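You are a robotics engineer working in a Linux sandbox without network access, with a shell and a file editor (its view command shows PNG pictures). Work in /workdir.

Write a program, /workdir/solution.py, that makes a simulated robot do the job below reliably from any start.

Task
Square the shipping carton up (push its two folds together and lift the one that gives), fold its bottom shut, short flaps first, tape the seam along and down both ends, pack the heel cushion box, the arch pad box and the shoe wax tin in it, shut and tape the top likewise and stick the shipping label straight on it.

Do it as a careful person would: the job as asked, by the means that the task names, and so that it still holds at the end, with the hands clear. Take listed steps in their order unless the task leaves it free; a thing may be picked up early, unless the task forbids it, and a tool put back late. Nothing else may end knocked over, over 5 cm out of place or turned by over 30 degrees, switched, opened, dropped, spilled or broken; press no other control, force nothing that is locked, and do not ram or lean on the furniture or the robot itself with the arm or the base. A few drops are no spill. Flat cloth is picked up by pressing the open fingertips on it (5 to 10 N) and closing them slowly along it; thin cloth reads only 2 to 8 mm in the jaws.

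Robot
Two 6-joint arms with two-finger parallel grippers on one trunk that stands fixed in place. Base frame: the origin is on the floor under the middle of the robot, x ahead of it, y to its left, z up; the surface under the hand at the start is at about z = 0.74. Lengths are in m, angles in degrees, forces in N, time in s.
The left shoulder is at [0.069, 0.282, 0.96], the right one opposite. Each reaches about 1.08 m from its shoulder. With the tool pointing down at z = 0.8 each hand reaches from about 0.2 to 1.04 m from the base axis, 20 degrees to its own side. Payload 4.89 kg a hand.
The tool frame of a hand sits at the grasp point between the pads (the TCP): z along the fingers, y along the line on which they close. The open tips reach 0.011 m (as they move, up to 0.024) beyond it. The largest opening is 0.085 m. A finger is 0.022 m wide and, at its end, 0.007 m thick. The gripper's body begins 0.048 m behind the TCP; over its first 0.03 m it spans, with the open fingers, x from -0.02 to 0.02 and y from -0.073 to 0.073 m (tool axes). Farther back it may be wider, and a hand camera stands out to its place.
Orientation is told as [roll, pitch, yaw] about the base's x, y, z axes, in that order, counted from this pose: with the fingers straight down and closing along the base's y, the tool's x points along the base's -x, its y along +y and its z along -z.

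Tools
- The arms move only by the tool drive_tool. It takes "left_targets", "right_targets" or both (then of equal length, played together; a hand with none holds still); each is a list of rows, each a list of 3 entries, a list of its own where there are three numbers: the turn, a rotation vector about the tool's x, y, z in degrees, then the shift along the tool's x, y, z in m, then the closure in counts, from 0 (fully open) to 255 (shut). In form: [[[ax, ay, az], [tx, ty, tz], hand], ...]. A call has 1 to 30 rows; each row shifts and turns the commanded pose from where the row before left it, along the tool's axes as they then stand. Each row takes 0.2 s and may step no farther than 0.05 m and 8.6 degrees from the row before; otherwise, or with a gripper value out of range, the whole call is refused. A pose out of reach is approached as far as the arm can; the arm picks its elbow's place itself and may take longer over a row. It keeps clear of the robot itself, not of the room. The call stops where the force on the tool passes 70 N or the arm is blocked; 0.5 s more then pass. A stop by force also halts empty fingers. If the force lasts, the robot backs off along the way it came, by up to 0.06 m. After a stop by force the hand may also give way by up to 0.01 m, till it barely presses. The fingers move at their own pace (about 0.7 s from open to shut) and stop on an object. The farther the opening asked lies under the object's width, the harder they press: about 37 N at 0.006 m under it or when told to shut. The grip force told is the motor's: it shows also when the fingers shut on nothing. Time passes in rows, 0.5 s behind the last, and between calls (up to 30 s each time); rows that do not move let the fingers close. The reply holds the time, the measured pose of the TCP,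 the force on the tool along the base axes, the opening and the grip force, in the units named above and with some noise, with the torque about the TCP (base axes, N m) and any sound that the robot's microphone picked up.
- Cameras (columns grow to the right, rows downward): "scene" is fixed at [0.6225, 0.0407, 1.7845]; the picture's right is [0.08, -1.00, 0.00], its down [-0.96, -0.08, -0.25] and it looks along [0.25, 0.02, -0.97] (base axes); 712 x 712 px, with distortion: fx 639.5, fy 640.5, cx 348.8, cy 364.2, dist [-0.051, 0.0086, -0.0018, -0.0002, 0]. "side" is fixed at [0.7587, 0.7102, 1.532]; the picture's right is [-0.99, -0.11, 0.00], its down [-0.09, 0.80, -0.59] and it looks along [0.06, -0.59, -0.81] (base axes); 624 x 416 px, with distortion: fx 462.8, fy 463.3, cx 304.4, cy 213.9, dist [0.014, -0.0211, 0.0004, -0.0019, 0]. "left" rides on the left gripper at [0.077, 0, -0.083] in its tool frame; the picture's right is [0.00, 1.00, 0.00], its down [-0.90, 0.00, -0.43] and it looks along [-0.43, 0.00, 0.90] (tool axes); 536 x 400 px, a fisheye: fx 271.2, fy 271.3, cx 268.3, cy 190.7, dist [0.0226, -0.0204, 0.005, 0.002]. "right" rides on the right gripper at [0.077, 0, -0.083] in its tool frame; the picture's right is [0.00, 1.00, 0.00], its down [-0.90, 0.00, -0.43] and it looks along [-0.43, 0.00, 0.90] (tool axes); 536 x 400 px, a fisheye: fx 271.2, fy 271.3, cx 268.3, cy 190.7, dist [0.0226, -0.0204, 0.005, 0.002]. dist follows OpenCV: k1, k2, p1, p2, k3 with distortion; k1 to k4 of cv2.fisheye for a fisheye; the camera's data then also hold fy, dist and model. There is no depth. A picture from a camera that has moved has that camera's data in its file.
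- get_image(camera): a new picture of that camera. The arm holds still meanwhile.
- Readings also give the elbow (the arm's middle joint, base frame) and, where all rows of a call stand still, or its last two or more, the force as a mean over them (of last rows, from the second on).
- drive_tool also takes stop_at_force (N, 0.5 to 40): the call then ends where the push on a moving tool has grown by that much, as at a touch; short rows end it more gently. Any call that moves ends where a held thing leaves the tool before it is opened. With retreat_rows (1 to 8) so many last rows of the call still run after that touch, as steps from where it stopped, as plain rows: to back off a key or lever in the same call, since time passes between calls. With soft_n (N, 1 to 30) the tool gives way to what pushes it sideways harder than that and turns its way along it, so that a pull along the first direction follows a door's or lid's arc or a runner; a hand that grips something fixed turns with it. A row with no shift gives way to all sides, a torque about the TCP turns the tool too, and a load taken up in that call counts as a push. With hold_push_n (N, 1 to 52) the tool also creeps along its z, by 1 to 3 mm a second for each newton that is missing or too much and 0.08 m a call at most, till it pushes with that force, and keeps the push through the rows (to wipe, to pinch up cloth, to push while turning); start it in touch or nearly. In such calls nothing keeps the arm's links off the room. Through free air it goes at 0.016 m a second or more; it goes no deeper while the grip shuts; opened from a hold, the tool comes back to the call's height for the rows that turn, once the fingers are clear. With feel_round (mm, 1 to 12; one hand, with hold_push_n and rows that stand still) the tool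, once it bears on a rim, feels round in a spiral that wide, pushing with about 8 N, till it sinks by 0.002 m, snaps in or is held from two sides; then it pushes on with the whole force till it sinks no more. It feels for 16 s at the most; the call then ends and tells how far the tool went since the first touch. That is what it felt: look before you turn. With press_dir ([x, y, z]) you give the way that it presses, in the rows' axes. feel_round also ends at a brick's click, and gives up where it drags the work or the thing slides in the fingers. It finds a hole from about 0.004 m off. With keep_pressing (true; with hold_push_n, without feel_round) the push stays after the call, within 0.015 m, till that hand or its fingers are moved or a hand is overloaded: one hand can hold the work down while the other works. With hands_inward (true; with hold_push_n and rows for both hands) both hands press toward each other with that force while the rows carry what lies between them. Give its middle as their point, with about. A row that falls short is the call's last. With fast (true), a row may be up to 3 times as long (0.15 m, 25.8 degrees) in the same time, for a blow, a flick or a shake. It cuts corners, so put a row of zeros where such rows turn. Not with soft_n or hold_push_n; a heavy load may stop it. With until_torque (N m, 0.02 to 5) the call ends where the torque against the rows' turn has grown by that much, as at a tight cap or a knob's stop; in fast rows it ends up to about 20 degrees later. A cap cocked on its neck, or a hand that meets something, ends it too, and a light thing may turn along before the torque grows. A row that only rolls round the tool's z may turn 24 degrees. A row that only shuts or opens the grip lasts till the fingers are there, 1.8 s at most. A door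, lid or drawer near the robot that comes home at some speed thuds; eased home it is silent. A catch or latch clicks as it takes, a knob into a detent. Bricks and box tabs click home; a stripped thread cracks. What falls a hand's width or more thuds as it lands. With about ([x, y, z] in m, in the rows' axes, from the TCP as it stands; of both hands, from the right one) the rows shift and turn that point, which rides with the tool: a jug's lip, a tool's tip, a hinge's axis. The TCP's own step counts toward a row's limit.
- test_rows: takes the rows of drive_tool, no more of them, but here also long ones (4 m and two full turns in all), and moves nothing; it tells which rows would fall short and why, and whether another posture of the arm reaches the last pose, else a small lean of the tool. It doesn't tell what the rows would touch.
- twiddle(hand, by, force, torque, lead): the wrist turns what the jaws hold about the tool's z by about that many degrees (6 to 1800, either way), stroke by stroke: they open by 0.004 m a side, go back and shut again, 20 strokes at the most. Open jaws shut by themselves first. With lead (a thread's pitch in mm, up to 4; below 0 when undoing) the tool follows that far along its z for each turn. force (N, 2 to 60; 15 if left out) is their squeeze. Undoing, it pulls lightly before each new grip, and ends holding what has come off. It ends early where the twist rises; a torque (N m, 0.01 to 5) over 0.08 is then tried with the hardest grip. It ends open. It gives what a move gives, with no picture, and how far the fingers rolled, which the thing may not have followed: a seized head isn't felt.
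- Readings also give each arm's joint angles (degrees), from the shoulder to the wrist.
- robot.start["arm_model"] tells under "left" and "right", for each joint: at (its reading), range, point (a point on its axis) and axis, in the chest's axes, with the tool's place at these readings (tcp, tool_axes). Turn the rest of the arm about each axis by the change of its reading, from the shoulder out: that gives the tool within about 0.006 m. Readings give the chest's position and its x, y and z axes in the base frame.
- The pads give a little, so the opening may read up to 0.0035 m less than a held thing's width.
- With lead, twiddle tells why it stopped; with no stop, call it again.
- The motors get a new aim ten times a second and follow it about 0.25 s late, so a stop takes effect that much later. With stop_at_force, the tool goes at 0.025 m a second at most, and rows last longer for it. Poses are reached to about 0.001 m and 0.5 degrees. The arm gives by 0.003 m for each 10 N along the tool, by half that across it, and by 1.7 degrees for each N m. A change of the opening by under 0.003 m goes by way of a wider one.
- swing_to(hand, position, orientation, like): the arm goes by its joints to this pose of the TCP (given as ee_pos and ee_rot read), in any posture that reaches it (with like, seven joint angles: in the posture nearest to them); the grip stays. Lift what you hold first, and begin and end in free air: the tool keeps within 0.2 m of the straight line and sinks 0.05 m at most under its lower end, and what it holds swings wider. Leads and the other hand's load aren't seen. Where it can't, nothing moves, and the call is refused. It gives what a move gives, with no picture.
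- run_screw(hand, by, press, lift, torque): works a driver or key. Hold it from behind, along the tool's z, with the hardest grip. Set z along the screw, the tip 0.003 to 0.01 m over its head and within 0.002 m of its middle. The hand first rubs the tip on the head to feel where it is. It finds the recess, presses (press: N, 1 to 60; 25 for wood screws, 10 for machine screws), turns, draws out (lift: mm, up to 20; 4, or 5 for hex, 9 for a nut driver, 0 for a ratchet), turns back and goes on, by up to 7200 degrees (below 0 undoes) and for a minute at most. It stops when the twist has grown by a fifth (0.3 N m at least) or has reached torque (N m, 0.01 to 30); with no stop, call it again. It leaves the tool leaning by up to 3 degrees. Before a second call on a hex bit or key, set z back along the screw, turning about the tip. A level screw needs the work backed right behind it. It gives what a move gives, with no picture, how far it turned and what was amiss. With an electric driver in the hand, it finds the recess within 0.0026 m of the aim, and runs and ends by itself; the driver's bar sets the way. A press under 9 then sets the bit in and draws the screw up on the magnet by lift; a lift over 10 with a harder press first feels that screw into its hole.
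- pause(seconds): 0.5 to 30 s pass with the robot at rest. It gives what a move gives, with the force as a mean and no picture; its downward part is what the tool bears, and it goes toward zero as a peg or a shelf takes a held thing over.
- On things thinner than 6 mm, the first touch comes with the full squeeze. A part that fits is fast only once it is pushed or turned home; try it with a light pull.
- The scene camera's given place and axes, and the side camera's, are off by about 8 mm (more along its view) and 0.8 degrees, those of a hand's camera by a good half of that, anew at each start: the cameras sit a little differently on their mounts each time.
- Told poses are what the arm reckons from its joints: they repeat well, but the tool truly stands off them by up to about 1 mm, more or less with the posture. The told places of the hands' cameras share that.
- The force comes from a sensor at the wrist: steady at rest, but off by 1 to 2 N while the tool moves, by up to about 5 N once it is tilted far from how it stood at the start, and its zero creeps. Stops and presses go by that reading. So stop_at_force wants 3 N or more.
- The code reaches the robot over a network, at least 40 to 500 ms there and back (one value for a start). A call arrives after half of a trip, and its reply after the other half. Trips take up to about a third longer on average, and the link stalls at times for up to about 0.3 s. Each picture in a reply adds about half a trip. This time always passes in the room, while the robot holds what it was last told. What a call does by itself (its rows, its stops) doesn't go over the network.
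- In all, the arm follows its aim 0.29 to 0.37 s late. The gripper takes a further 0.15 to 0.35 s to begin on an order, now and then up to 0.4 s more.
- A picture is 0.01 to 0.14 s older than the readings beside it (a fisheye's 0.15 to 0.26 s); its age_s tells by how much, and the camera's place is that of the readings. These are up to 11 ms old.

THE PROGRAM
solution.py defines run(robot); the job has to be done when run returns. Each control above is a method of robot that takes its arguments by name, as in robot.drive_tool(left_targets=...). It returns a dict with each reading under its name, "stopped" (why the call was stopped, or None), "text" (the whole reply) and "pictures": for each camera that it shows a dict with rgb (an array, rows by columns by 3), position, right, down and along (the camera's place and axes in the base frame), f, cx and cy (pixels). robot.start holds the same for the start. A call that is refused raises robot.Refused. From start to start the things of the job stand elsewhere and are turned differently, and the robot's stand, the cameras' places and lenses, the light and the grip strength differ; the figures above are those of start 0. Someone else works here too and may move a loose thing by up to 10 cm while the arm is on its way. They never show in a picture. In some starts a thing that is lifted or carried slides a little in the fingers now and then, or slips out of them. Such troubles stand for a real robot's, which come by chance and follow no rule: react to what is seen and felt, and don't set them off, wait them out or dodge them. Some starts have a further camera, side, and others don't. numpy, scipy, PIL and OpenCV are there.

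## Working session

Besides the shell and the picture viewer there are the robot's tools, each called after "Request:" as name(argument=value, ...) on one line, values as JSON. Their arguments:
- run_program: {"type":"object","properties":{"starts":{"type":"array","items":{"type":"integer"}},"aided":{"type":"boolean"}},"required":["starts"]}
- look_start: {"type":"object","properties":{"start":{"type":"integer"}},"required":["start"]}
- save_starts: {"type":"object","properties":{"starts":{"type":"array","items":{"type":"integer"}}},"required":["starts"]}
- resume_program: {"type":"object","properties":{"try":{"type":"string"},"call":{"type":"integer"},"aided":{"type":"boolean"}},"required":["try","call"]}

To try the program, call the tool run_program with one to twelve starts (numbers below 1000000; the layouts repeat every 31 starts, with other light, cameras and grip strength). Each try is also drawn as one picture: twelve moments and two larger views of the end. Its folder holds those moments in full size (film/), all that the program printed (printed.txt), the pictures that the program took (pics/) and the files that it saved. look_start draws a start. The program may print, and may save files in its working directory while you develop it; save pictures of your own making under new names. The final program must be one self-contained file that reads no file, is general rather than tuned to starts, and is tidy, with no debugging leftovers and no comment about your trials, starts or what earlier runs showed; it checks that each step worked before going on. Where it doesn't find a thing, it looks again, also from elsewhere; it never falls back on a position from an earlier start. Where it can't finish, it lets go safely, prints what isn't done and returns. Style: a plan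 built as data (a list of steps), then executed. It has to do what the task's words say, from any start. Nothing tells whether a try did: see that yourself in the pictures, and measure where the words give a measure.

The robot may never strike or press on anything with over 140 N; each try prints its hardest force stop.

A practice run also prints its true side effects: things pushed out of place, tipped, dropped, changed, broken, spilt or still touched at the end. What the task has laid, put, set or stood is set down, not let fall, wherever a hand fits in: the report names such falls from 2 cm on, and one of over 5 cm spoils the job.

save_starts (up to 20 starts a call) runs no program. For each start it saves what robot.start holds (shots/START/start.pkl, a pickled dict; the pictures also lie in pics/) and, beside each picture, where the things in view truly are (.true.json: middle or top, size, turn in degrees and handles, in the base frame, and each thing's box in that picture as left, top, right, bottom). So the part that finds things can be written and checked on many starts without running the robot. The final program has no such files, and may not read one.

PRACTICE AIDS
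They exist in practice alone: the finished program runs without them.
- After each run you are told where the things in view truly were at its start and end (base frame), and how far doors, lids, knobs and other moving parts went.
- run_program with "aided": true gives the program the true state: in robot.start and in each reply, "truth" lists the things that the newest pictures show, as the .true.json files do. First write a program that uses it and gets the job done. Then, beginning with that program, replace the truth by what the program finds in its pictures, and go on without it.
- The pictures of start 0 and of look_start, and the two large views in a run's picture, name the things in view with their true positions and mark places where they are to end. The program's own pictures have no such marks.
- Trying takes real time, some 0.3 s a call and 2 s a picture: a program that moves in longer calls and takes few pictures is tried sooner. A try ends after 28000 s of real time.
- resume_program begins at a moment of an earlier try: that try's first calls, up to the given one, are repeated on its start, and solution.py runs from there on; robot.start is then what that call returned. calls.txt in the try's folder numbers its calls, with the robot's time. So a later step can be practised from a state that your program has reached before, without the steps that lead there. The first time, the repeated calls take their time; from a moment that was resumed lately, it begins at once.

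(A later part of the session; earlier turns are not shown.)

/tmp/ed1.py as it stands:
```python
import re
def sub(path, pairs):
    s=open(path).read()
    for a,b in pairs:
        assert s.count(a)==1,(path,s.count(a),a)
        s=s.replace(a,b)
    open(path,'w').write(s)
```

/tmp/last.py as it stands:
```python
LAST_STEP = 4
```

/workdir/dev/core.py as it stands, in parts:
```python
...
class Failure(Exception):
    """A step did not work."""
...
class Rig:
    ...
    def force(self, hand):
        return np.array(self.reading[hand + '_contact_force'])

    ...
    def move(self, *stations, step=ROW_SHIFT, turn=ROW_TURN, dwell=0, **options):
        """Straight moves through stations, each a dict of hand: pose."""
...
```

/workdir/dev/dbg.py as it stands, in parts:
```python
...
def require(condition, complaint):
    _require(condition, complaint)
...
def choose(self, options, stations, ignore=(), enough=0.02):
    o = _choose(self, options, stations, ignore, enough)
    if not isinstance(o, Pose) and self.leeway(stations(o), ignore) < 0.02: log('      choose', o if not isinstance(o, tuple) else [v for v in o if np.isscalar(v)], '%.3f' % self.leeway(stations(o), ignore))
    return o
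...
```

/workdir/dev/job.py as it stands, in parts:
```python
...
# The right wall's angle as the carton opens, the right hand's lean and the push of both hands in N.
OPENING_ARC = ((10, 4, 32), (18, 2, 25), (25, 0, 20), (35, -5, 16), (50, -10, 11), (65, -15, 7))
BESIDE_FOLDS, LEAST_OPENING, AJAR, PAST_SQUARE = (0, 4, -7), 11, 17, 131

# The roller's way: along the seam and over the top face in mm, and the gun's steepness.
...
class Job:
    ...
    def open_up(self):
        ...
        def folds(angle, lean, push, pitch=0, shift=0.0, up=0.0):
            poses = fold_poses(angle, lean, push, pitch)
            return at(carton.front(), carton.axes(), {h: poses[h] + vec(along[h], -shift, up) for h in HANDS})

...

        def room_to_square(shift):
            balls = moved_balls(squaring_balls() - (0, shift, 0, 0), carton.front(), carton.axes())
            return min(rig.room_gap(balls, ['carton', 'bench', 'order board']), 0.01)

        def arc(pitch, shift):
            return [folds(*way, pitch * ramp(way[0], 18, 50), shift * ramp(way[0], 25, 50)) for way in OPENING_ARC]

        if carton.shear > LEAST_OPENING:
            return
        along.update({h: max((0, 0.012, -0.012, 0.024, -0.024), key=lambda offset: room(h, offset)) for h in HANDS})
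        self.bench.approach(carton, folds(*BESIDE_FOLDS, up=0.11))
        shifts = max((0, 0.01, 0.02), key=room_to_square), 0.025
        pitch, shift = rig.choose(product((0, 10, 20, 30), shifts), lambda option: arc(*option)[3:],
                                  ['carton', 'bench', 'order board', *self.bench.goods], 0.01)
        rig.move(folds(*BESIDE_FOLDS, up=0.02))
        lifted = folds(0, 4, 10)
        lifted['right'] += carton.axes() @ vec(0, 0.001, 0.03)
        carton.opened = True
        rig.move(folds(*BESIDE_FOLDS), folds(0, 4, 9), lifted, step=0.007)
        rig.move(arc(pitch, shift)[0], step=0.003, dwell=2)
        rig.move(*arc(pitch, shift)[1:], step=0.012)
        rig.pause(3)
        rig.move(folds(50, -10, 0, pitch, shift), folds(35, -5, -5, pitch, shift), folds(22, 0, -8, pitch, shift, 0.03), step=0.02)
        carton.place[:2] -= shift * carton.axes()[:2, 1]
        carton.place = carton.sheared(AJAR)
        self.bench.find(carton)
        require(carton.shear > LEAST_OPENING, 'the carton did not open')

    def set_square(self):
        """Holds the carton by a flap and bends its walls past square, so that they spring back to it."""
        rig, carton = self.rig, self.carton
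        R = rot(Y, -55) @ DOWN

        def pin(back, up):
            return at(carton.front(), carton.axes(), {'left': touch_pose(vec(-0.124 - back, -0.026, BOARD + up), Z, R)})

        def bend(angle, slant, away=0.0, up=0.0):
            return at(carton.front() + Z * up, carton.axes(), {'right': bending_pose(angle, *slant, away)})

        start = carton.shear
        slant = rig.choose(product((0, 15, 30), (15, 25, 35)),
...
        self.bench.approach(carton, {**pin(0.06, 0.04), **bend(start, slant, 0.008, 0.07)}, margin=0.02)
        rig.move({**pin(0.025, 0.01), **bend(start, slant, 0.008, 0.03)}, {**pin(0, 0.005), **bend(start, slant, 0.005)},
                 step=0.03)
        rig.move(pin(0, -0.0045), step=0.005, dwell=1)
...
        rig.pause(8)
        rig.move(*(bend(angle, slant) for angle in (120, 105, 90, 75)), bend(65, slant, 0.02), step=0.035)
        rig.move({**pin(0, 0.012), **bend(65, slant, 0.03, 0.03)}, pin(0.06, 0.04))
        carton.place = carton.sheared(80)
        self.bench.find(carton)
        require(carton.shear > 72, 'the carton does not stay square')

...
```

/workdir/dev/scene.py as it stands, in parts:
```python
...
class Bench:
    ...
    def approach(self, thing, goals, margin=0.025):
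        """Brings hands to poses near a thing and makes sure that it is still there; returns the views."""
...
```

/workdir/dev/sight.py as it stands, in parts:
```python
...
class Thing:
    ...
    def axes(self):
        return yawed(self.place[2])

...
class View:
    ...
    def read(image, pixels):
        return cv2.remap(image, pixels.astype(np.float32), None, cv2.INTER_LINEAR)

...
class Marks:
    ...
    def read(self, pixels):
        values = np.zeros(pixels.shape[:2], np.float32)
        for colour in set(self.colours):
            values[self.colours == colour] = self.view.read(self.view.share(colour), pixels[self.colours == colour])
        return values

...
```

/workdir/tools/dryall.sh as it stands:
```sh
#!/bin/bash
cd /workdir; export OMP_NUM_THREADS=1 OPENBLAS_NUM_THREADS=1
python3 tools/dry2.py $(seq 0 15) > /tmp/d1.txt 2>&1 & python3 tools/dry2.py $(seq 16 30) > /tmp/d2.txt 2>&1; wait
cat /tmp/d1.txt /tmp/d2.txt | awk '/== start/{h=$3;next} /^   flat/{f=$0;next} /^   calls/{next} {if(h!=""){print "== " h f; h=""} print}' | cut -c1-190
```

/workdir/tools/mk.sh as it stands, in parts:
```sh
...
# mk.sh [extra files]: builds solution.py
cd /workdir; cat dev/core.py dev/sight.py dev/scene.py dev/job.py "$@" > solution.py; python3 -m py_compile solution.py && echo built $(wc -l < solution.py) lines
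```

```bash
cd /workdir && python3 - <<'E'
exec(open('/tmp/ed1.py').read().split('\nsub(')[0])
sub('dev/job.py',[
("OPENING_ARC = ((10, 4, 32), (18, 2, 25), (25, 0, 20), (35, -5, 16), (50, -10, 11), (65, -15, 7))\nBESIDE_FOLDS, LEAST_OPENING, AJAR, PAST_SQUARE = (0, 4, -7), 11, 17, 131\n",
 "OPENING_ARC = ((18, -5, 25), (25, -5, 20), (35, -5, 16), (50, -10, 11), (65, -15, 7))\nBESIDE_FOLDS, LEAST_OPENING, AJAR, PAST_SQUARE = (0, -5, -7), 11, 17, 131\n"),
('''        if carton.shear > LEAST_OPENING:
            return
        along.update''','''        def gives(push):
            rig.move(folds(10, -5, push), step=0.005, dwell=3)
            rig.move(*arc(pitch, shift)[:3], step=0.012)
            return (rig.force('left') - rig.force('right')) @ carton.axes()[:, 1] / 2 < 26

        if carton.shear > LEAST_OPENING:
            return
        along.update'''),
("lambda option: arc(*option)[3:],","lambda option: arc(*option)[2:],"),
('''        lifted = folds(0, 4, 10)
''','''        lifted = folds(0, -5, 11)
'''),
('''        rig.move(folds(*BESIDE_FOLDS), folds(0, 4, 9), lifted, step=0.007)
        rig.move(arc(pitch, shift)[0], step=0.003, dwell=2)
        rig.move(*arc(pitch, shift)[1:], step=0.012)
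''','''        rig.move(folds(*BESIDE_FOLDS), folds(0, -5, 10), lifted, step=0.007)
        if not any(gives(push) for push in (32, 45)):
            rig.move(lifted, folds(0, -5, 10), folds(*BESIDE_FOLDS), step=0.012)
            raise Failure('neither fold gives')
        rig.move(*arc(pitch, shift)[3:], step=0.012)
'''),
('''        self.bench.approach(carton, {**pin(0.06, 0.04), **bend(start, slant, 0.008, 0.07)}, margin=0.02)
        rig.move({**pin(0.025, 0.01), **bend(start, slant, 0.008, 0.03)}, {**pin(0, 0.005), **bend(start, slant, 0.005)},
                 step=0.03)
''','''        away = rig.choose((0.008, 0.003), lambda away: [bend(start, slant, away)], ['carton'], 0.014)
        self.bench.approach(carton, {**pin(0.06, 0.04), **bend(start, slant, away, 0.07)}, margin=0.02)
        way = {**pin(0.025, 0.01), **bend(start, slant, away, 0.03)}, {**pin(0, 0.005), **bend(start, slant, away)}
        require(rig.move(*way, step=0.03, stop_at_force=12), 'something is in the way')
'''),
])
E
sed -n '/def open_up/,/# ---- turning/p' dev/job.py; tools/mk.sh dev/dbg.py /tmp/last.py; (tools/dryall.sh > /tmp/dryall.txt 2>&1 &)
```

```text
    def open_up(self):
        """Pushes the two folds together and lifts the one that gives."""
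        rig, carton, along = self.rig, self.carton, dict.fromkeys(HANDS, 0.0)

        def folds(angle, lean, push, pitch=0, shift=0.0, up=0.0):
            poses = fold_poses(angle, lean, push, pitch)
            return at(carton.front(), carton.axes(), {h: poses[h] + vec(along[h], -shift, up) for h in HANDS})

        def room(hand, offset):
            pose = folds(*BESIDE_FOLDS)[hand] + carton.axes()[:, 0] * offset
            return min(rig.leeway([{hand: pose}], ['carton', 'bench']), 0.005)

        def room_to_square(shift):
            balls = moved_balls(squaring_balls() - (0, shift, 0, 0), carton.front(), carton.axes())
            return min(rig.room_gap(balls, ['carton', 'bench', 'order board']), 0.01)

        def arc(pitch, shift):
            return [folds(*way, pitch * ramp(way[0], 18, 50), shift * ramp(way[0], 25, 50)) for way in OPENING_ARC]

        def gives(push):
            rig.move(folds(10, -5, push), step=0.005, dwell=3)
            rig.move(*arc(pitch, shift)[:3], step=0.012)
            return (rig.force('left') - rig.force('right')) @ carton.axes()[:, 1] / 2 < 26

        if carton.shear > LEAST_OPENING:
            return
        along.update({h: max((0, 0.012, -0.012, 0.024, -0.024), key=lambda offset: room(h, offset)) for h in HANDS})
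        self.bench.approach(carton, folds(*BESIDE_FOLDS, up=0.11))
        shifts = max((0, 0.01, 0.02), key=room_to_square), 0.025
        pitch, shift = rig.choose(product((0, 10, 20, 30), shifts), lambda option: arc(*option)[2:],
                                  ['carton', 'bench', 'order board', *self.bench.goods], 0.01)
        rig.move(folds(*BESIDE_FOLDS, up=0.02))
        lifted = folds(0, -5, 11)
        lifted['right'] += carton.axes() @ vec(0, 0.001, 0.03)
        carton.opened = True
        rig.move(folds(*BESIDE_FOLDS), folds(0, -5, 10), lifted, step=0.007)
        if not any(gives(push) for push in (32, 45)):
            rig.move(lifted, folds(0, -5, 10), folds(*BESIDE_FOLDS), step=0.012)
            raise Failure('neither fold gives')
        rig.move(*arc(pitch, shift)[3:], step=0.012)
        rig.pause(3)
        rig.move(folds(50, -10, 0, pitch, shift), folds(35, -5, -5, pitch, shift), folds(22, 0, -8, pitch, shift, 0.03), step=0.02)
        carton.place[:2] -= shift * carton.axes()[:2, 1]
        carton.place = carton.sheared(AJAR)
        self.bench.find(carton)
        require(carton.shear > LEAST_OPENING, 'the carton did not open')

    def set_square(self):
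        """Holds the carton by a flap and bends its walls past square, so that they spring back to it."""
        rig, carton = self.rig, self.carton
        R = rot(Y, -55) @ DOWN

        def pin(back, up):
            return at(carton.front(), carton.axes(), {'left': touch_pose(vec(-0.124 - back, -0.026, BOARD + up), Z, R)})

        def bend(angle, slant, away=0.0, up=0.0):
            return at(carton.front() + Z * up, carton.axes(), {'right': bending_pose(angle, *slant, away)})

        start = carton.shear
        slant = rig.choose(product((0, 15, 30), (15, 25, 35)),
                           lambda slant: [{**pin(0, 0.02), **bend(a, slant)} for a in (60, 90, 110, PAST_SQUARE)], ['carton'])
        away = rig.choose((0.008, 0.003), lambda away: [bend(start, slant, away)], ['carton'], 0.014)
        self.bench.approach(carton, {**pin(0.06, 0.04), **bend(start, slant, away, 0.07)}, margin=0.02)
        way = {**pin(0.025, 0.01), **bend(start, slant, away, 0.03)}, {**pin(0, 0.005), **bend(start, slant, away)}
        require(rig.move(*way, step=0.03, stop_at_force=12), 'something is in the way')
        rig.move(pin(0, -0.0045), step=0.005, dwell=1)
        rig.move(*(bend(angle, slant) for angle in np.linspace(start, PAST_SQUARE, 10)), step=0.035)
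        rig.pause(8)
        rig.move(*(bend(angle, slant) for angle in (120, 105, 90, 75)), bend(65, slant, 0.02), step=0.035)
        rig.move({**pin(0, 0.012), **bend(65, slant, 0.03, 0.03)}, pin(0.06, 0.04))
        carton.place = carton.sheared(80)
        self.bench.find(carton)
        require(carton.shear > 72, 'the carton does not stay square')

    # ---- turning the carton
built 2037 lines
```

Request:
run_program(starts=[20,27,19,28], aided=true)

```text
start 20: the program ran to its end; ended at 150 s after 73 calls; force stops 0; side effects: none; picture: runs/042_start20/film.png
truly, at the start (base frame, m): shipping carton middle [0.817, 0.128, 0.742], turned -93.0 degrees; heel cushion box middle [0.861, 0.338, 0.767], turned 80.0 degrees; shipping carton inside top [0.773, 0.13, 0.833], turned -93.0 degrees; arch pad box middle [0.782, 0.352, 0.764], turned 80.0 degrees; shoe wax tin middle [0.704, 0.366, 0.761], turned 80.0 degrees; shipping label middle [0.726, -0.262, 0.815], turned -94.0 degrees; shipping carton back bottom flap middle [0.712, -0.047, 0.752], turned to 0.0 degrees (shut 90.0, open 0.0); shipping carton right bottom flap middle [0.715, -0.067, 0.745], turned to -0.0 degrees (shut 90.0, open 0.0); label feeder middle [0.74, -0.263, 0.777], turned -94.0 degrees; shipping carton back wall middle [0.808, -0.052, 0.752], turned to 178.0 degrees (shut 90.0, open 0.0); order board middle [0.784, 0.351, 0.744], turned 80.0 degrees
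truly, at the end (base frame, m): shipping carton middle [0.643, 0.04, 0.881], turned -91.0 degrees; heel cushion box middle [0.861, 0.338, 0.767], turned 80.0 degrees; shipping carton inside top [0.734, 0.039, 0.926], turned -91.0 degrees; arch pad box middle [0.782, 0.352, 0.764], turned 80.0 degrees; shoe wax tin middle [0.704, 0.366, 0.761], turned 80.0 degrees; shipping label middle [0.726, -0.262, 0.815], turned -94.0 degrees; shipping carton front bottom flap middle [0.643, 0.04, 0.978], turned to 0.0 degrees (shut 90.0, open 0.0); shipping carton right bottom flap middle [0.733, -0.072, 0.974], turned to -0.0 degrees (shut 90.0, open 0.0); shipping carton left bottom flap middle [0.736, 0.152, 0.974], turned to -0.0 degrees (shut 90.0, open 0.0); shipping carton back bottom flap middle [0.826, 0.04, 0.978], turned to 0.0 degrees (shut 90.0, open 0.0); shipping carton right wall middle [0.733, -0.072, 0.881], turned to 91.0 degrees (shut 90.0, open 0.0); shipping carton left wall middle [0.736, 0.152, 0.881], turned to 91.0 degrees (shut 90.0, open 0.0); shipping carton back wall middle [0.826, 0.04, 0.881], turned to 89.0 degrees (shut 90.0, open 0.0); shipping carton right top flap middle [0.733, -0.072, 0.789], turned to -0.0 degrees (shut 90.0, open 0.0); shipping carton front top flap middle [0.643, 0.04, 0.785], turned to 0.2 degrees (shut 90.0, open 0.0); shipping carton left top flap middle [0.736, 0.151, 0.789], turned to 1.2 degrees (shut 90.0, open 0.0)
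truly, parts that move: shipping carton back bottom flap turns from 90 (shut) to 0 (open) degrees: 0 at the start, 0 to 0 on the way, 0 at the end; shipping carton right bottom flap turns from 90 (shut) to 0 (open) degrees: -0 at the start, -0 to -0 on the way, -0 at the end; shipping carton back wall turns from 90 (shut) to 0 (open) degrees: 178 at the start, 49.5 to 178 on the way, 89 at the end; shipping carton left bottom flap turns from 90 (shut) to 0 (open) degrees: 0 at the start, 0 to 0 on the way, -0 at the end; shipping carton front bottom flap turns from 90 (shut) to 0 (open) degrees: 0 at the start, 0 to 0.1 on the way, 0 at the end; shipping carton left wall turns from 90 (shut) to 0 (open) degrees: 2 at the start, 2 to 130.5 on the way, 91 at the end; shipping carton left top flap turns from 90 (shut) to 0 (open) degrees: 0 at the start, 0 to 1.2 on the way, 1.2 at the end; shipping carton front top flap turns from 90 (shut) to 0 (open) degrees: 0 at the start, 0 to 0.2 on the way, 0.2 at the end
The carton is packed, taped and labelled.

start 27: the program ran to its end; ended at 166 s after 73 calls; force stops 0; side effects: none; picture: runs/042_start27/film.png
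truly, at the start (base frame, m): shipping carton middle [0.837, 0.052, 0.742], turned -87.0 degrees; heel cushion box middle [0.879, 0.239, 0.767], turned 4.0 degrees; shipping carton inside top [0.793, 0.049, 0.833], turned -87.0 degrees; arch pad box middle [0.873, 0.319, 0.764], turned 4.0 degrees; shoe wax tin middle [0.867, 0.398, 0.761], turned 4.0 degrees; shipping label middle [0.724, -0.323, 0.815], turned -77.0 degrees; label feeder middle [0.738, -0.319, 0.777], turned -77.0 degrees; shipping carton back bottom flap middle [0.75, -0.133, 0.752], turned to 0.0 degrees (shut 90.0, open 0.0); shipping carton back wall middle [0.846, -0.128, 0.752], turned to 178.0 degrees (shut 90.0, open 0.0); shipping carton back top flap middle [0.942, -0.124, 0.752], turned to 0.0 degrees (shut 90.0, open 0.0); shipping carton front bottom flap middle [0.741, 0.047, 0.742], turned to 0.0 degrees (shut 90.0, open 0.0); shipping carton left bottom flap middle [0.744, 0.067, 0.749], turned to 0.0 degrees (shut 90.0, open 0.0); red tape gun middle [0.948, -0.397, 0.769], turned 89.0 degrees; shipping carton left wall middle [0.837, 0.072, 0.749], turned to 2.0 degrees (shut 90.0, open 0.0); order board middle [0.873, 0.317, 0.744], turned 4.0 degrees; shipping carton front top flap middle [0.934, 0.056, 0.742], turned to 0.0 degrees (shut 90.0, open 0.0)
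truly, at the end (base frame, m): shipping carton middle [0.643, -0.02, 0.877], turned -90.0 degrees; heel cushion box middle [0.879, 0.243, 0.767], turned 1.0 degrees; shipping carton inside top [0.734, -0.02, 0.924], turned -90.0 degrees; arch pad box middle [0.873, 0.319, 0.764], turned 4.0 degrees; shoe wax tin middle [0.867, 0.398, 0.761], turned 4.0 degrees; shipping label middle [0.724, -0.323, 0.815], turned -77.0 degrees; shipping carton front bottom flap middle [0.641, -0.02, 0.974], turned to 0.0 degrees (shut 90.0, open 0.0); shipping carton right bottom flap middle [0.732, -0.132, 0.972], turned to 0.0 degrees (shut 90.0, open 0.0); shipping carton left bottom flap middle [0.733, 0.092, 0.972], turned to 0.0 degrees (shut 90.0, open 0.0); shipping carton back bottom flap middle [0.824, -0.021, 0.978], turned to 0.0 degrees (shut 90.0, open 0.0); shipping carton right wall middle [0.735, -0.132, 0.879], turned to 89.9 degrees (shut 90.0, open 0.0); shipping carton left wall middle [0.735, 0.092, 0.879], turned to 89.9 degrees (shut 90.0, open 0.0); shipping carton back wall middle [0.827, -0.021, 0.881], turned to 90.1 degrees (shut 90.0, open 0.0); shipping carton right top flap middle [0.736, -0.132, 0.787], turned to -0.0 degrees (shut 90.0, open 0.0); shipping carton front top flap middle [0.645, -0.02, 0.781], turned to -0.3 degrees (shut 90.0, open 0.0); shipping carton left top flap middle [0.737, 0.091, 0.787], turned to 1.3 degrees (shut 90.0, open 0.0)
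truly, parts that move: shipping carton back bottom flap turns from 90 (shut) to 0 (open) degrees: 0 at the start, 0 to 0 on the way, 0 at the end; shipping carton back wall turns from 90 (shut) to 0 (open) degrees: 178 at the start, 47.1 to 178 on the way, 90.1 at the end; shipping carton back top flap turns from 90 (shut) to 0 (open) degrees: 0 at the start, 0 to 1.8 on the way, 1.8 at the end; shipping carton front bottom flap turns from 90 (shut) to 0 (open) degrees: 0 at the start, -2.9 to 0.1 on the way, 0 at the end; shipping carton left bottom flap turns from 90 (shut) to 0 (open) degrees: 0 at the start, 0 to 0 on the way, 0 at the end; shipping carton left wall turns from 90 (shut) to 0 (open) degrees: 2 at the start, 2 to 132.9 on the way, 89.9 at the end; shipping carton front top flap turns from 90 (shut) to 0 (open) degrees: 0 at the start, -0.3 to 0 on the way, -0.3 at the end; shipping carton left top flap turns from 90 (shut) to 0 (open) degrees: 0 at the start, 0 to 1.3 on the way, 1.3 at the end
The carton is packed, taped and labelled.

start 19: the program ran to its end; ended at 219 s after 111 calls; force stops 0; side effects: none; picture: runs/042_start19/film.png
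truly, at the start (base frame, m): shipping carton middle [0.828, 0.108, 0.742], turned -74.0 degrees; heel cushion box middle [0.725, 0.427, 0.767], turned 178.0 degrees; shipping carton inside top [0.785, 0.096, 0.833], turned -74.0 degrees; arch pad box middle [0.722, 0.347, 0.764], turned 178.0 degrees; shoe wax tin middle [0.719, 0.268, 0.761], turned 178.0 degrees; shipping label middle [0.689, -0.277, 0.815], turned -63.0 degrees; label feeder middle [0.702, -0.27, 0.777], turned -63.0 degrees; shipping carton back bottom flap middle [0.784, -0.091, 0.752], turned to 0.0 degrees (shut 90.0, open 0.0); shipping carton right bottom flap middle [0.793, -0.109, 0.745], turned to -0.0 degrees (shut 90.0, open 0.0); order board middle [0.722, 0.349, 0.744], turned 178.0 degrees; red tape gun middle [0.88, -0.346, 0.769], turned 87.0 degrees; shipping carton back wall middle [0.877, -0.065, 0.752], turned to 178.0 degrees (shut 90.0, open 0.0); shipping carton front bottom flap middle [0.735, 0.082, 0.742], turned to 0.0 degrees (shut 90.0, open 0.0); shipping carton left bottom flap middle [0.734, 0.103, 0.749], turned to 0.0 degrees (shut 90.0, open 0.0)
truly, at the end (base frame, m): shipping carton middle [0.642, 0.024, 0.881], turned -90.0 degrees; heel cushion box middle [0.727, 0.422, 0.767], turned 178.0 degrees; shipping carton inside top [0.734, 0.023, 0.926], turned -90.0 degrees; arch pad box middle [0.724, 0.342, 0.764], turned 178.0 degrees; shoe wax tin middle [0.721, 0.263, 0.761], turned 178.0 degrees; shipping label middle [0.689, -0.277, 0.815], turned -63.0 degrees; shipping carton right bottom flap middle [0.733, -0.087, 0.974], turned to 0.0 degrees (shut 90.0, open 0.0); shipping carton left bottom flap middle [0.735, 0.136, 0.974], turned to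 0.6 degrees (shut 90.0, open 0.0); shipping carton front bottom flap middle [0.642, 0.024, 0.978], turned to 0.0 degrees (shut 90.0, open 0.0); shipping carton back bottom flap middle [0.826, 0.025, 0.978], turned to 0.0 degrees (shut 90.0, open 0.0); shipping carton right wall middle [0.734, -0.087, 0.881], turned to 90.9 degrees (shut 90.0, open 0.0); shipping carton left wall middle [0.735, 0.137, 0.881], turned to 90.9 degrees (shut 90.0, open 0.0); shipping carton back wall middle [0.826, 0.025, 0.881], turned to 89.1 degrees (shut 90.0, open 0.0); shipping carton right top flap middle [0.733, -0.087, 0.789], turned to 0.0 degrees (shut 90.0, open 0.0); shipping carton left top flap middle [0.735, 0.136, 0.789], turned to 0.0 degrees (shut 90.0, open 0.0); shipping carton front top flap middle [0.643, 0.024, 0.785], turned to 0.5 degrees (shut 90.0, open 0.0)
truly, parts that move: shipping carton back bottom flap turns from 90 (shut) to 0 (open) degrees: 0 at the start, 0 to 0 on the way, 0 at the end; shipping carton right bottom flap turns from 90 (shut) to 0 (open) degrees: -0 at the start, -0 to -0 on the way, 0 at the end; shipping carton back wall turns from 90 (shut) to 0 (open) degrees: 178 at the start, 49 to 178 on the way, 89.1 at the end; shipping carton front bottom flap turns from 90 (shut) to 0 (open) degrees: 0 at the start, -0.1 to 0.1 on the way, 0 at the end; shipping carton left bottom flap turns from 90 (shut) to 0 (open) degrees: 0 at the start, 0 to 0.6 on the way, 0.6 at the end; shipping carton left wall turns from 90 (shut) to 0 (open) degrees: 2 at the start, 2 to 131 on the way, 90.9 at the end; shipping carton left top flap turns from 90 (shut) to 0 (open) degrees: 0 at the start, 0 to 0 on the way, 0 at the end; shipping carton front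 top flap turns from 90 (shut) to 0 (open) degrees: 0 at the start, 0 to 0.5 on the way, 0.5 at the end
Trouble while trying to push the folds together and lift one: the carton did not open.
The carton is packed, taped and labelled.

start 28: the program ran to its end; ended at 143 s after 73 calls; force stops 0; side effects: none; picture: runs/042_start28/film.png
truly, at the start (base frame, m): heel cushion box middle [0.7, 0.561, 0.767], turned -154.0 degrees; shipping carton inside top [0.776, 0.211, 0.833], turned -92.0 degrees; arch pad box middle [0.736, 0.489, 0.764], turned -154.0 degrees; shoe wax tin middle [0.77, 0.419, 0.761], turned -154.0 degrees; shipping label middle [0.677, -0.138, 0.815], turned -100.0 degrees; order board middle [0.735, 0.491, 0.744], turned -154.0 degrees; label feeder middle [0.69, -0.141, 0.777], turned -100.0 degrees; shipping carton back bottom flap middle [0.719, 0.032, 0.752], turned to 0.0 degrees (shut 90.0, open 0.0); shipping carton left bottom flap middle [0.729, 0.232, 0.749], turned to 0.0 degrees (shut 90.0, open 0.0); shipping carton front bottom flap middle [0.725, 0.212, 0.742], turned to 0.0 degrees (shut 90.0, open 0.0); shipping carton back wall middle [0.815, 0.029, 0.752], turned to 178.0 degrees (shut 90.0, open 0.0); shipping carton left wall middle [0.821, 0.229, 0.749], turned to 2.0 degrees (shut 90.0, open 0.0)
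truly, at the end (base frame, m): shipping carton middle [0.643, 0.139, 0.881], turned -90.0 degrees; heel cushion box middle [0.7, 0.561, 0.767], turned -154.0 degrees; shipping carton inside top [0.735, 0.14, 0.926], turned -90.0 degrees; arch pad box middle [0.736, 0.489, 0.764], turned -154.0 degrees; shoe wax tin middle [0.77, 0.419, 0.761], turned -154.0 degrees; shipping label middle [0.677, -0.138, 0.815], turned -100.0 degrees; shipping carton front bottom flap middle [0.643, 0.139, 0.978], turned to 0.1 degrees (shut 90.0, open 0.0); shipping carton right bottom flap middle [0.735, 0.028, 0.974], turned to 0.0 degrees (shut 90.0, open 0.0); shipping carton left bottom flap middle [0.735, 0.251, 0.974], turned to 0.0 degrees (shut 90.0, open 0.0); shipping carton back bottom flap middle [0.827, 0.139, 0.978], turned to 0.0 degrees (shut 90.0, open 0.0); shipping carton right wall middle [0.736, 0.028, 0.881], turned to 89.7 degrees (shut 90.0, open 0.0); shipping carton left wall middle [0.735, 0.251, 0.881], turned to 89.7 degrees (shut 90.0, open 0.0); shipping carton back wall middle [0.827, 0.139, 0.881], turned to 90.3 degrees (shut 90.0, open 0.0); shipping carton right top flap middle [0.735, 0.028, 0.789], turned to -0.0 degrees (shut 90.0, open 0.0); shipping carton front top flap middle [0.644, 0.14, 0.785], turned to 0.3 degrees (shut 90.0, open 0.0); shipping carton left top flap middle [0.735, 0.251, 0.789], turned to 0.0 degrees (shut 90.0, open 0.0)
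truly, parts that move: shipping carton back bottom flap turns from 90 (shut) to 0 (open) degrees: 0 at the start, 0 to 0 on the way, 0 at the end; shipping carton left bottom flap turns from 90 (shut) to 0 (open) degrees: 0 at the start, 0 to 0 on the way, 0 at the end; shipping carton front bottom flap turns from 90 (shut) to 0 (open) degrees: 0 at the start, 0 to 0.1 on the way, 0.1 at the end; shipping carton back wall turns from 90 (shut) to 0 (open) degrees: 178 at the start, 48.7 to 178 on the way, 90.3 at the end; shipping carton left wall turns from 90 (shut) to 0 (open) degrees: 2 at the start, 2 to 131.3 on the way, 89.7 at the end; shipping carton left top flap turns from 90 (shut) to 0 (open) degrees: 0 at the start, 0 to 0 on the way, 0 at the end; shipping carton front top flap turns from 90 (shut) to 0 (open) degrees: 0 at the start, 0 to 0.3 on the way, 0.3 at the end; shipping carton back top flap turns from 90 (shut) to 0 (open) degrees: 0 at the start, 0 to 0 on the way, 0 at the end
The carton is packed, taped and labelled.
```

```bash
cd /workdir; grep -a -A60 "== step 1" runs/042_start19/log.txt | cut -c1-200 | sed -n '1,52p'; for s in 20 27 28; do grep -a "gives\|set_square.*\[[45]\]" runs/042_start$s/log.txt | cut -c1-150; done
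```

```text
== step 1 make room at the folds of the carton after call 13 rss 205
 14  30.8 make_room:1294/tr/ap[20] |l 813 166 860 F-0.1 0.6 0.2 o52.4 |r 893 -123 860 F-0.6 0.1 0.0 o52.4
   loc#6 carton 853.1 21.3 15.5 1.8 0.0 0.0 0.0 | sh 1.00 fm 96 n 321 fits 1 cpu 0.2
 19  34.7 make_room:1296[2] |l 813 165 786 F0.0 0.6 0.6 o52.4 |r 894 -124 785 F-0.3 0.1 0.1 o52.4
 20  39.4 make_room:1297[19] |l 797 165 771 F3.0 5.9 10.9 o53.6 |r 798 -135 772 F5.2 3.0 13.3 o54.0
 21  40.7 make_room:1298[3] |l 794 163 793 F-0.9 1.2 1.7 o52.4 |r 795 -137 792 F-0.4 0.7 0.7 o52.4 STOP in row 3 (left hand): the held thing left the tool; 
 22  41.9 make_room:1298[2] |l 796 163 858 F0.2 0.1 -0.4 o52.4 |r 795 -137 858 F-0.2 0.7 -0.6 o52.0
 23  47.3 make_room:1300/tr/fi[20] |l 657 92 1013 F0.3 0.5 0.1 o85.2 |r 704 -118 1013 F1.3 -1.3 0.3 o85.2
   SYNC left 0.1 -0.3 -1.7 0.0 -0.0 0.1
   SYNC right -0.2 -0.8 -1.6 0.1 -0.0 0.0
   loc#7 carton 798.3 14.0 0.4 1.8 0.0 0.0 0.0 | sh 0.99 fm 171 n 519 fits 1 cpu 0.2
== step 2 push the folds together and lift one after call 27 rss 244
 28  55.7 open_up:1330/tr/ap[19] |l 772 230 872 F0.3 0.4 0.1 o52.4 |r 812 -200 874 F0.1 0.6 0.3 o52.4
   loc#8 carton 798.3 13.7 0.4 1.8 0.0 0.0 0.0 | sh 1.00 fm 107 n 297 fits 1 cpu 0.2
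 33  59.2 open_up:1334[2] |l 772 230 782 F0.0 0.1 0.3 o52.4 |r 812 -200 785 F0.3 0.4 0.3 o52.4
 34  62.0 open_up:1338[10] |l 772 224 768 F-1.7 3.2 13.7 o54.0 |r 812 -191 794 F-0.3 0.7 -0.5 o52.4
 35  64.0 gives:1323[6] |l 774 215 767 F0.3 6.5 12.1 o53.6 |r 812 -181 789 F0.3 -0.3 -0.1 o52.0
 36  66.5 gives:1324[8] |l 774 216 767 F0.7 0.0 11.9 o53.6 |r 811 -162 862 F-0.3 0.4 -0.5 o52.4
 37  69.7 open_up:1342[8] |l 774 215 767 F0.0 2.9 12.1 o53.6 |r 812 -98 923 F-0.8 0.1 -0.1 o52.4
 38  73.4 open_up:1343[0] |l 774 215 767 F0.0 2.7 12.0 o53.6 |r 812 -98 923 F-0.5 0.5 -0.3 o52.4
 39  75.8 open_up:1344[8] |l 772 220 776 F0.6 1.3 0.2 o52.4 |r 813 -189 859 F0.2 0.5 -0.6 o52.4 STOP in row 8 (left hand): the held thing left the tool; 
 40  76.8 open_up:1344[1] |l 772 219 792 F0.2 0.2 -0.3 o52.4 |r 812 -200 855 F-0.1 0.4 0.1 o52.4
 41  82.2 open_up:1347/tr/fi[19] |l 659 87 1039 F1.0 0.4 0.1 o85.2 |r 708 -123 1039 F0.6 -0.9 0.9 o85.2
   loc#9 carton 798.3 12.3 0.5 2.1 0.0 0.0 0.0 | sh 0.99 fm 168 n 524 fits 8 cpu 1.5
FAILURE the carton did not open [('open_up', 1348), ('require', 1990), ('require', 26)]
PRINT Trouble while trying to push the folds together and lift one: the carton did not open.
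 47  90.0 recover:1804/tr/fi[6] |l 743 162 1016 F0.3 -0.1 0.1 o85.2 |r 785 -147 1015 F-0.4 -0.5 1.8 o85.2
   loc#10 carton 798.2 12.4 0.5 2.2 0.0 0.0 0.0 | sh 0.99 fm 173 n 560 fits 8 cpu 1.5 | err 0.2 -0.1 -0.0 0.2 0.0 0.0 lw=2 z742 tilt0
== step 1 make room at the folds of the carton after call 51 rss 244
 52 101.0 make_room:1294/tr/ap[24] |l 797 162 861 F0.2 0.5 0.1 o52.4 |r 799 -137 860 F-0.4 0.6 0.5 o52.4
   loc#11 carton 798.5 11.9 0.4 2.2 0.0 0.0 0.0 | sh 0.97 fm 78 n 302 fits 1 cpu 0.1 | err 0.5 -0.6 -0.1 0.2 0.0 0.0 lw=2 z742 tilt0
 57 105.0 make_room:1296[2] |l 798 161 786 F0.6 0.1 0.7 o52.4 |r 799 -138 786 F-0.1 0.7 0.5 o52.4
 58 108.0 make_room:1297[11] |l 810 164 771 F-0.9 7.8 12.4 o53.2 |r 809 -135 772 F-1.3 5.9 14.7 o53.6
 59 109.3 make_room:1298[3] |l 809 162 792 F0.5 1.0 0.4 o52.4 |r 810 -139 790 F-1.2 -0.3 -0.5 o52.0 STOP in row 3 (left hand): the held thing left the tool; 
 60 110.6 make_room:1298[2] |l 809 161 860 F0.6 0.1 -0.3 o52.4 |r 809 -138 861 F-0.3 -0.2 -0.2 o52.4
 61 116.7 make_room:1300/tr/fi[24] |l 755 160 1016 F0.8 0.1 0.1 o85.2 |r 795 -146 1016 F0.8 -0.8 1.2 o85.2
   SYNC right -1.4 0.4 0.9 0.2 -0.0 -0.1
   loc#12 carton 809.3 13.9 -0.1 2.0 0.0 0.0 0.0 | sh 0.99 fm 175 n 559 fits 8 cpu 1.2 | err 0.3 -0.1 -0.1 0.0 0.0 0.0 lw=2 z742 tilt0
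== step 2 push the folds together and lift one after call 65 rss 245
 66 127.6 open_up:1330/tr/ap[24] |l 833 229 872 F0.7 0.3 0.0 o52.4 |r 808 -200 875 F-0.4 0.0 -0.3 o52.4
   loc#13 carton 809.5 13.2 -0.1 2.0 0.0 0.0 0.0 | sh 1.00 fm 105 n 296 fits 1 cpu 0.1 | err 0.5 -0.8 -0.1 0.0 0.0 0.0 lw=2 z742 tilt0
 71 131.1 open_up:1334[2] |l 834 229 782 F0.6 0.5 0.7 o52.4 |r 808 -201 785 F0.7 0.1 0.1 o52.4
 72 133.9 open_up:1338[10] |l 834 224 762 F0.9 8.1 0.1 o52.4 |r 808 -194 793 F-0.5 -6.8 -1.0 o52.4
 73 135.9 gives:1323[6] |l 835 223 762 F0.5 28.8 1.1 o52.4 |r 810 -193 789 F-0.2 -30.2 3.6 o52.4
 74 138.3 gives:1324[8] |l 835 221 761 F0.6 16.2 0.0 o52.4 |r 809 -167 865 F-1.3 -12.2 5.3 o52.4
 75 140.7 open_up:1342[8] |l 834 214 761 F0.9 5.4 -1.5 o52.0 |r 808 -100 925 F-0.5 -4.8 4.5 o52.4
 76 144.4 open_up:1343[0] |l 834 214 761 F0.5 5.8 -1.0 o52.4 |r 808 -100 925 F-1.2 -4.3 3.9 o52.4
 77 146.8 open_up:1344[8] |l 834 219 791 F0.6 0.2 -0.3 o52.4 |r 808 -200 855 F0.3 0.2 -0.1 o52.4
 78 152.8 open_up:1347/tr/fi[24] |l 755 156 1038 F0.7 0.5 0.0 o85.2 |r 794 -151 1039 F0.3 -1.0 0.5 o85.2
   SYNC right -1.2 0.9 0.3 0.1 -0.0 0.3
   loc#14 carton 809.4 9.3 -0.1 17.5 0.0 0.0 0.0 | sh 0.97 fm 167 n 534 fits 8 cpu 1.2 | err 0.4 0.3 -0.1 0.2 0.0 0.0 lw=17 z742 tilt0
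== step 3 set the carton square after call 82 rss 245
 35  64.6 gives:1323[6] |l 756 250 762 F-0.1 29.5 0.5 o52.5 |r 756 -168 790 F-0.7 -30.2 4.1 o52.5
 36  67.1 gives:1324[8] |l 756 251 761 F-0.2 13.1 -0.3 o52.5 |r 756 -138 864 F1.1 -13.0 6.2 o52.5
 35  72.4 gives:1323[6] |l 755 199 761 F0.2 32.7 1.6 o52.4 |r 757 -217 790 F-0.9 -34.3 4.0 o52.4
 36  75.0 gives:1324[8] |l 754 197 761 F0.0 16.9 0.5 o52.4 |r 757 -191 865 F-0.3 -14.0 6.3 o52.4
 35  61.8 gives:1323[6] |l 812 355 762 F1.0 31.3 -0.7 o52.4 |r 813 -62 789 F0.3 -30.2 3.8 o52.4
 36  64.2 gives:1324[8] |l 811 356 762 F0.3 15.9 -0.9 o52.4 |r 811 -33 862 F-0.8 -14.9 7.9 o52.8
```

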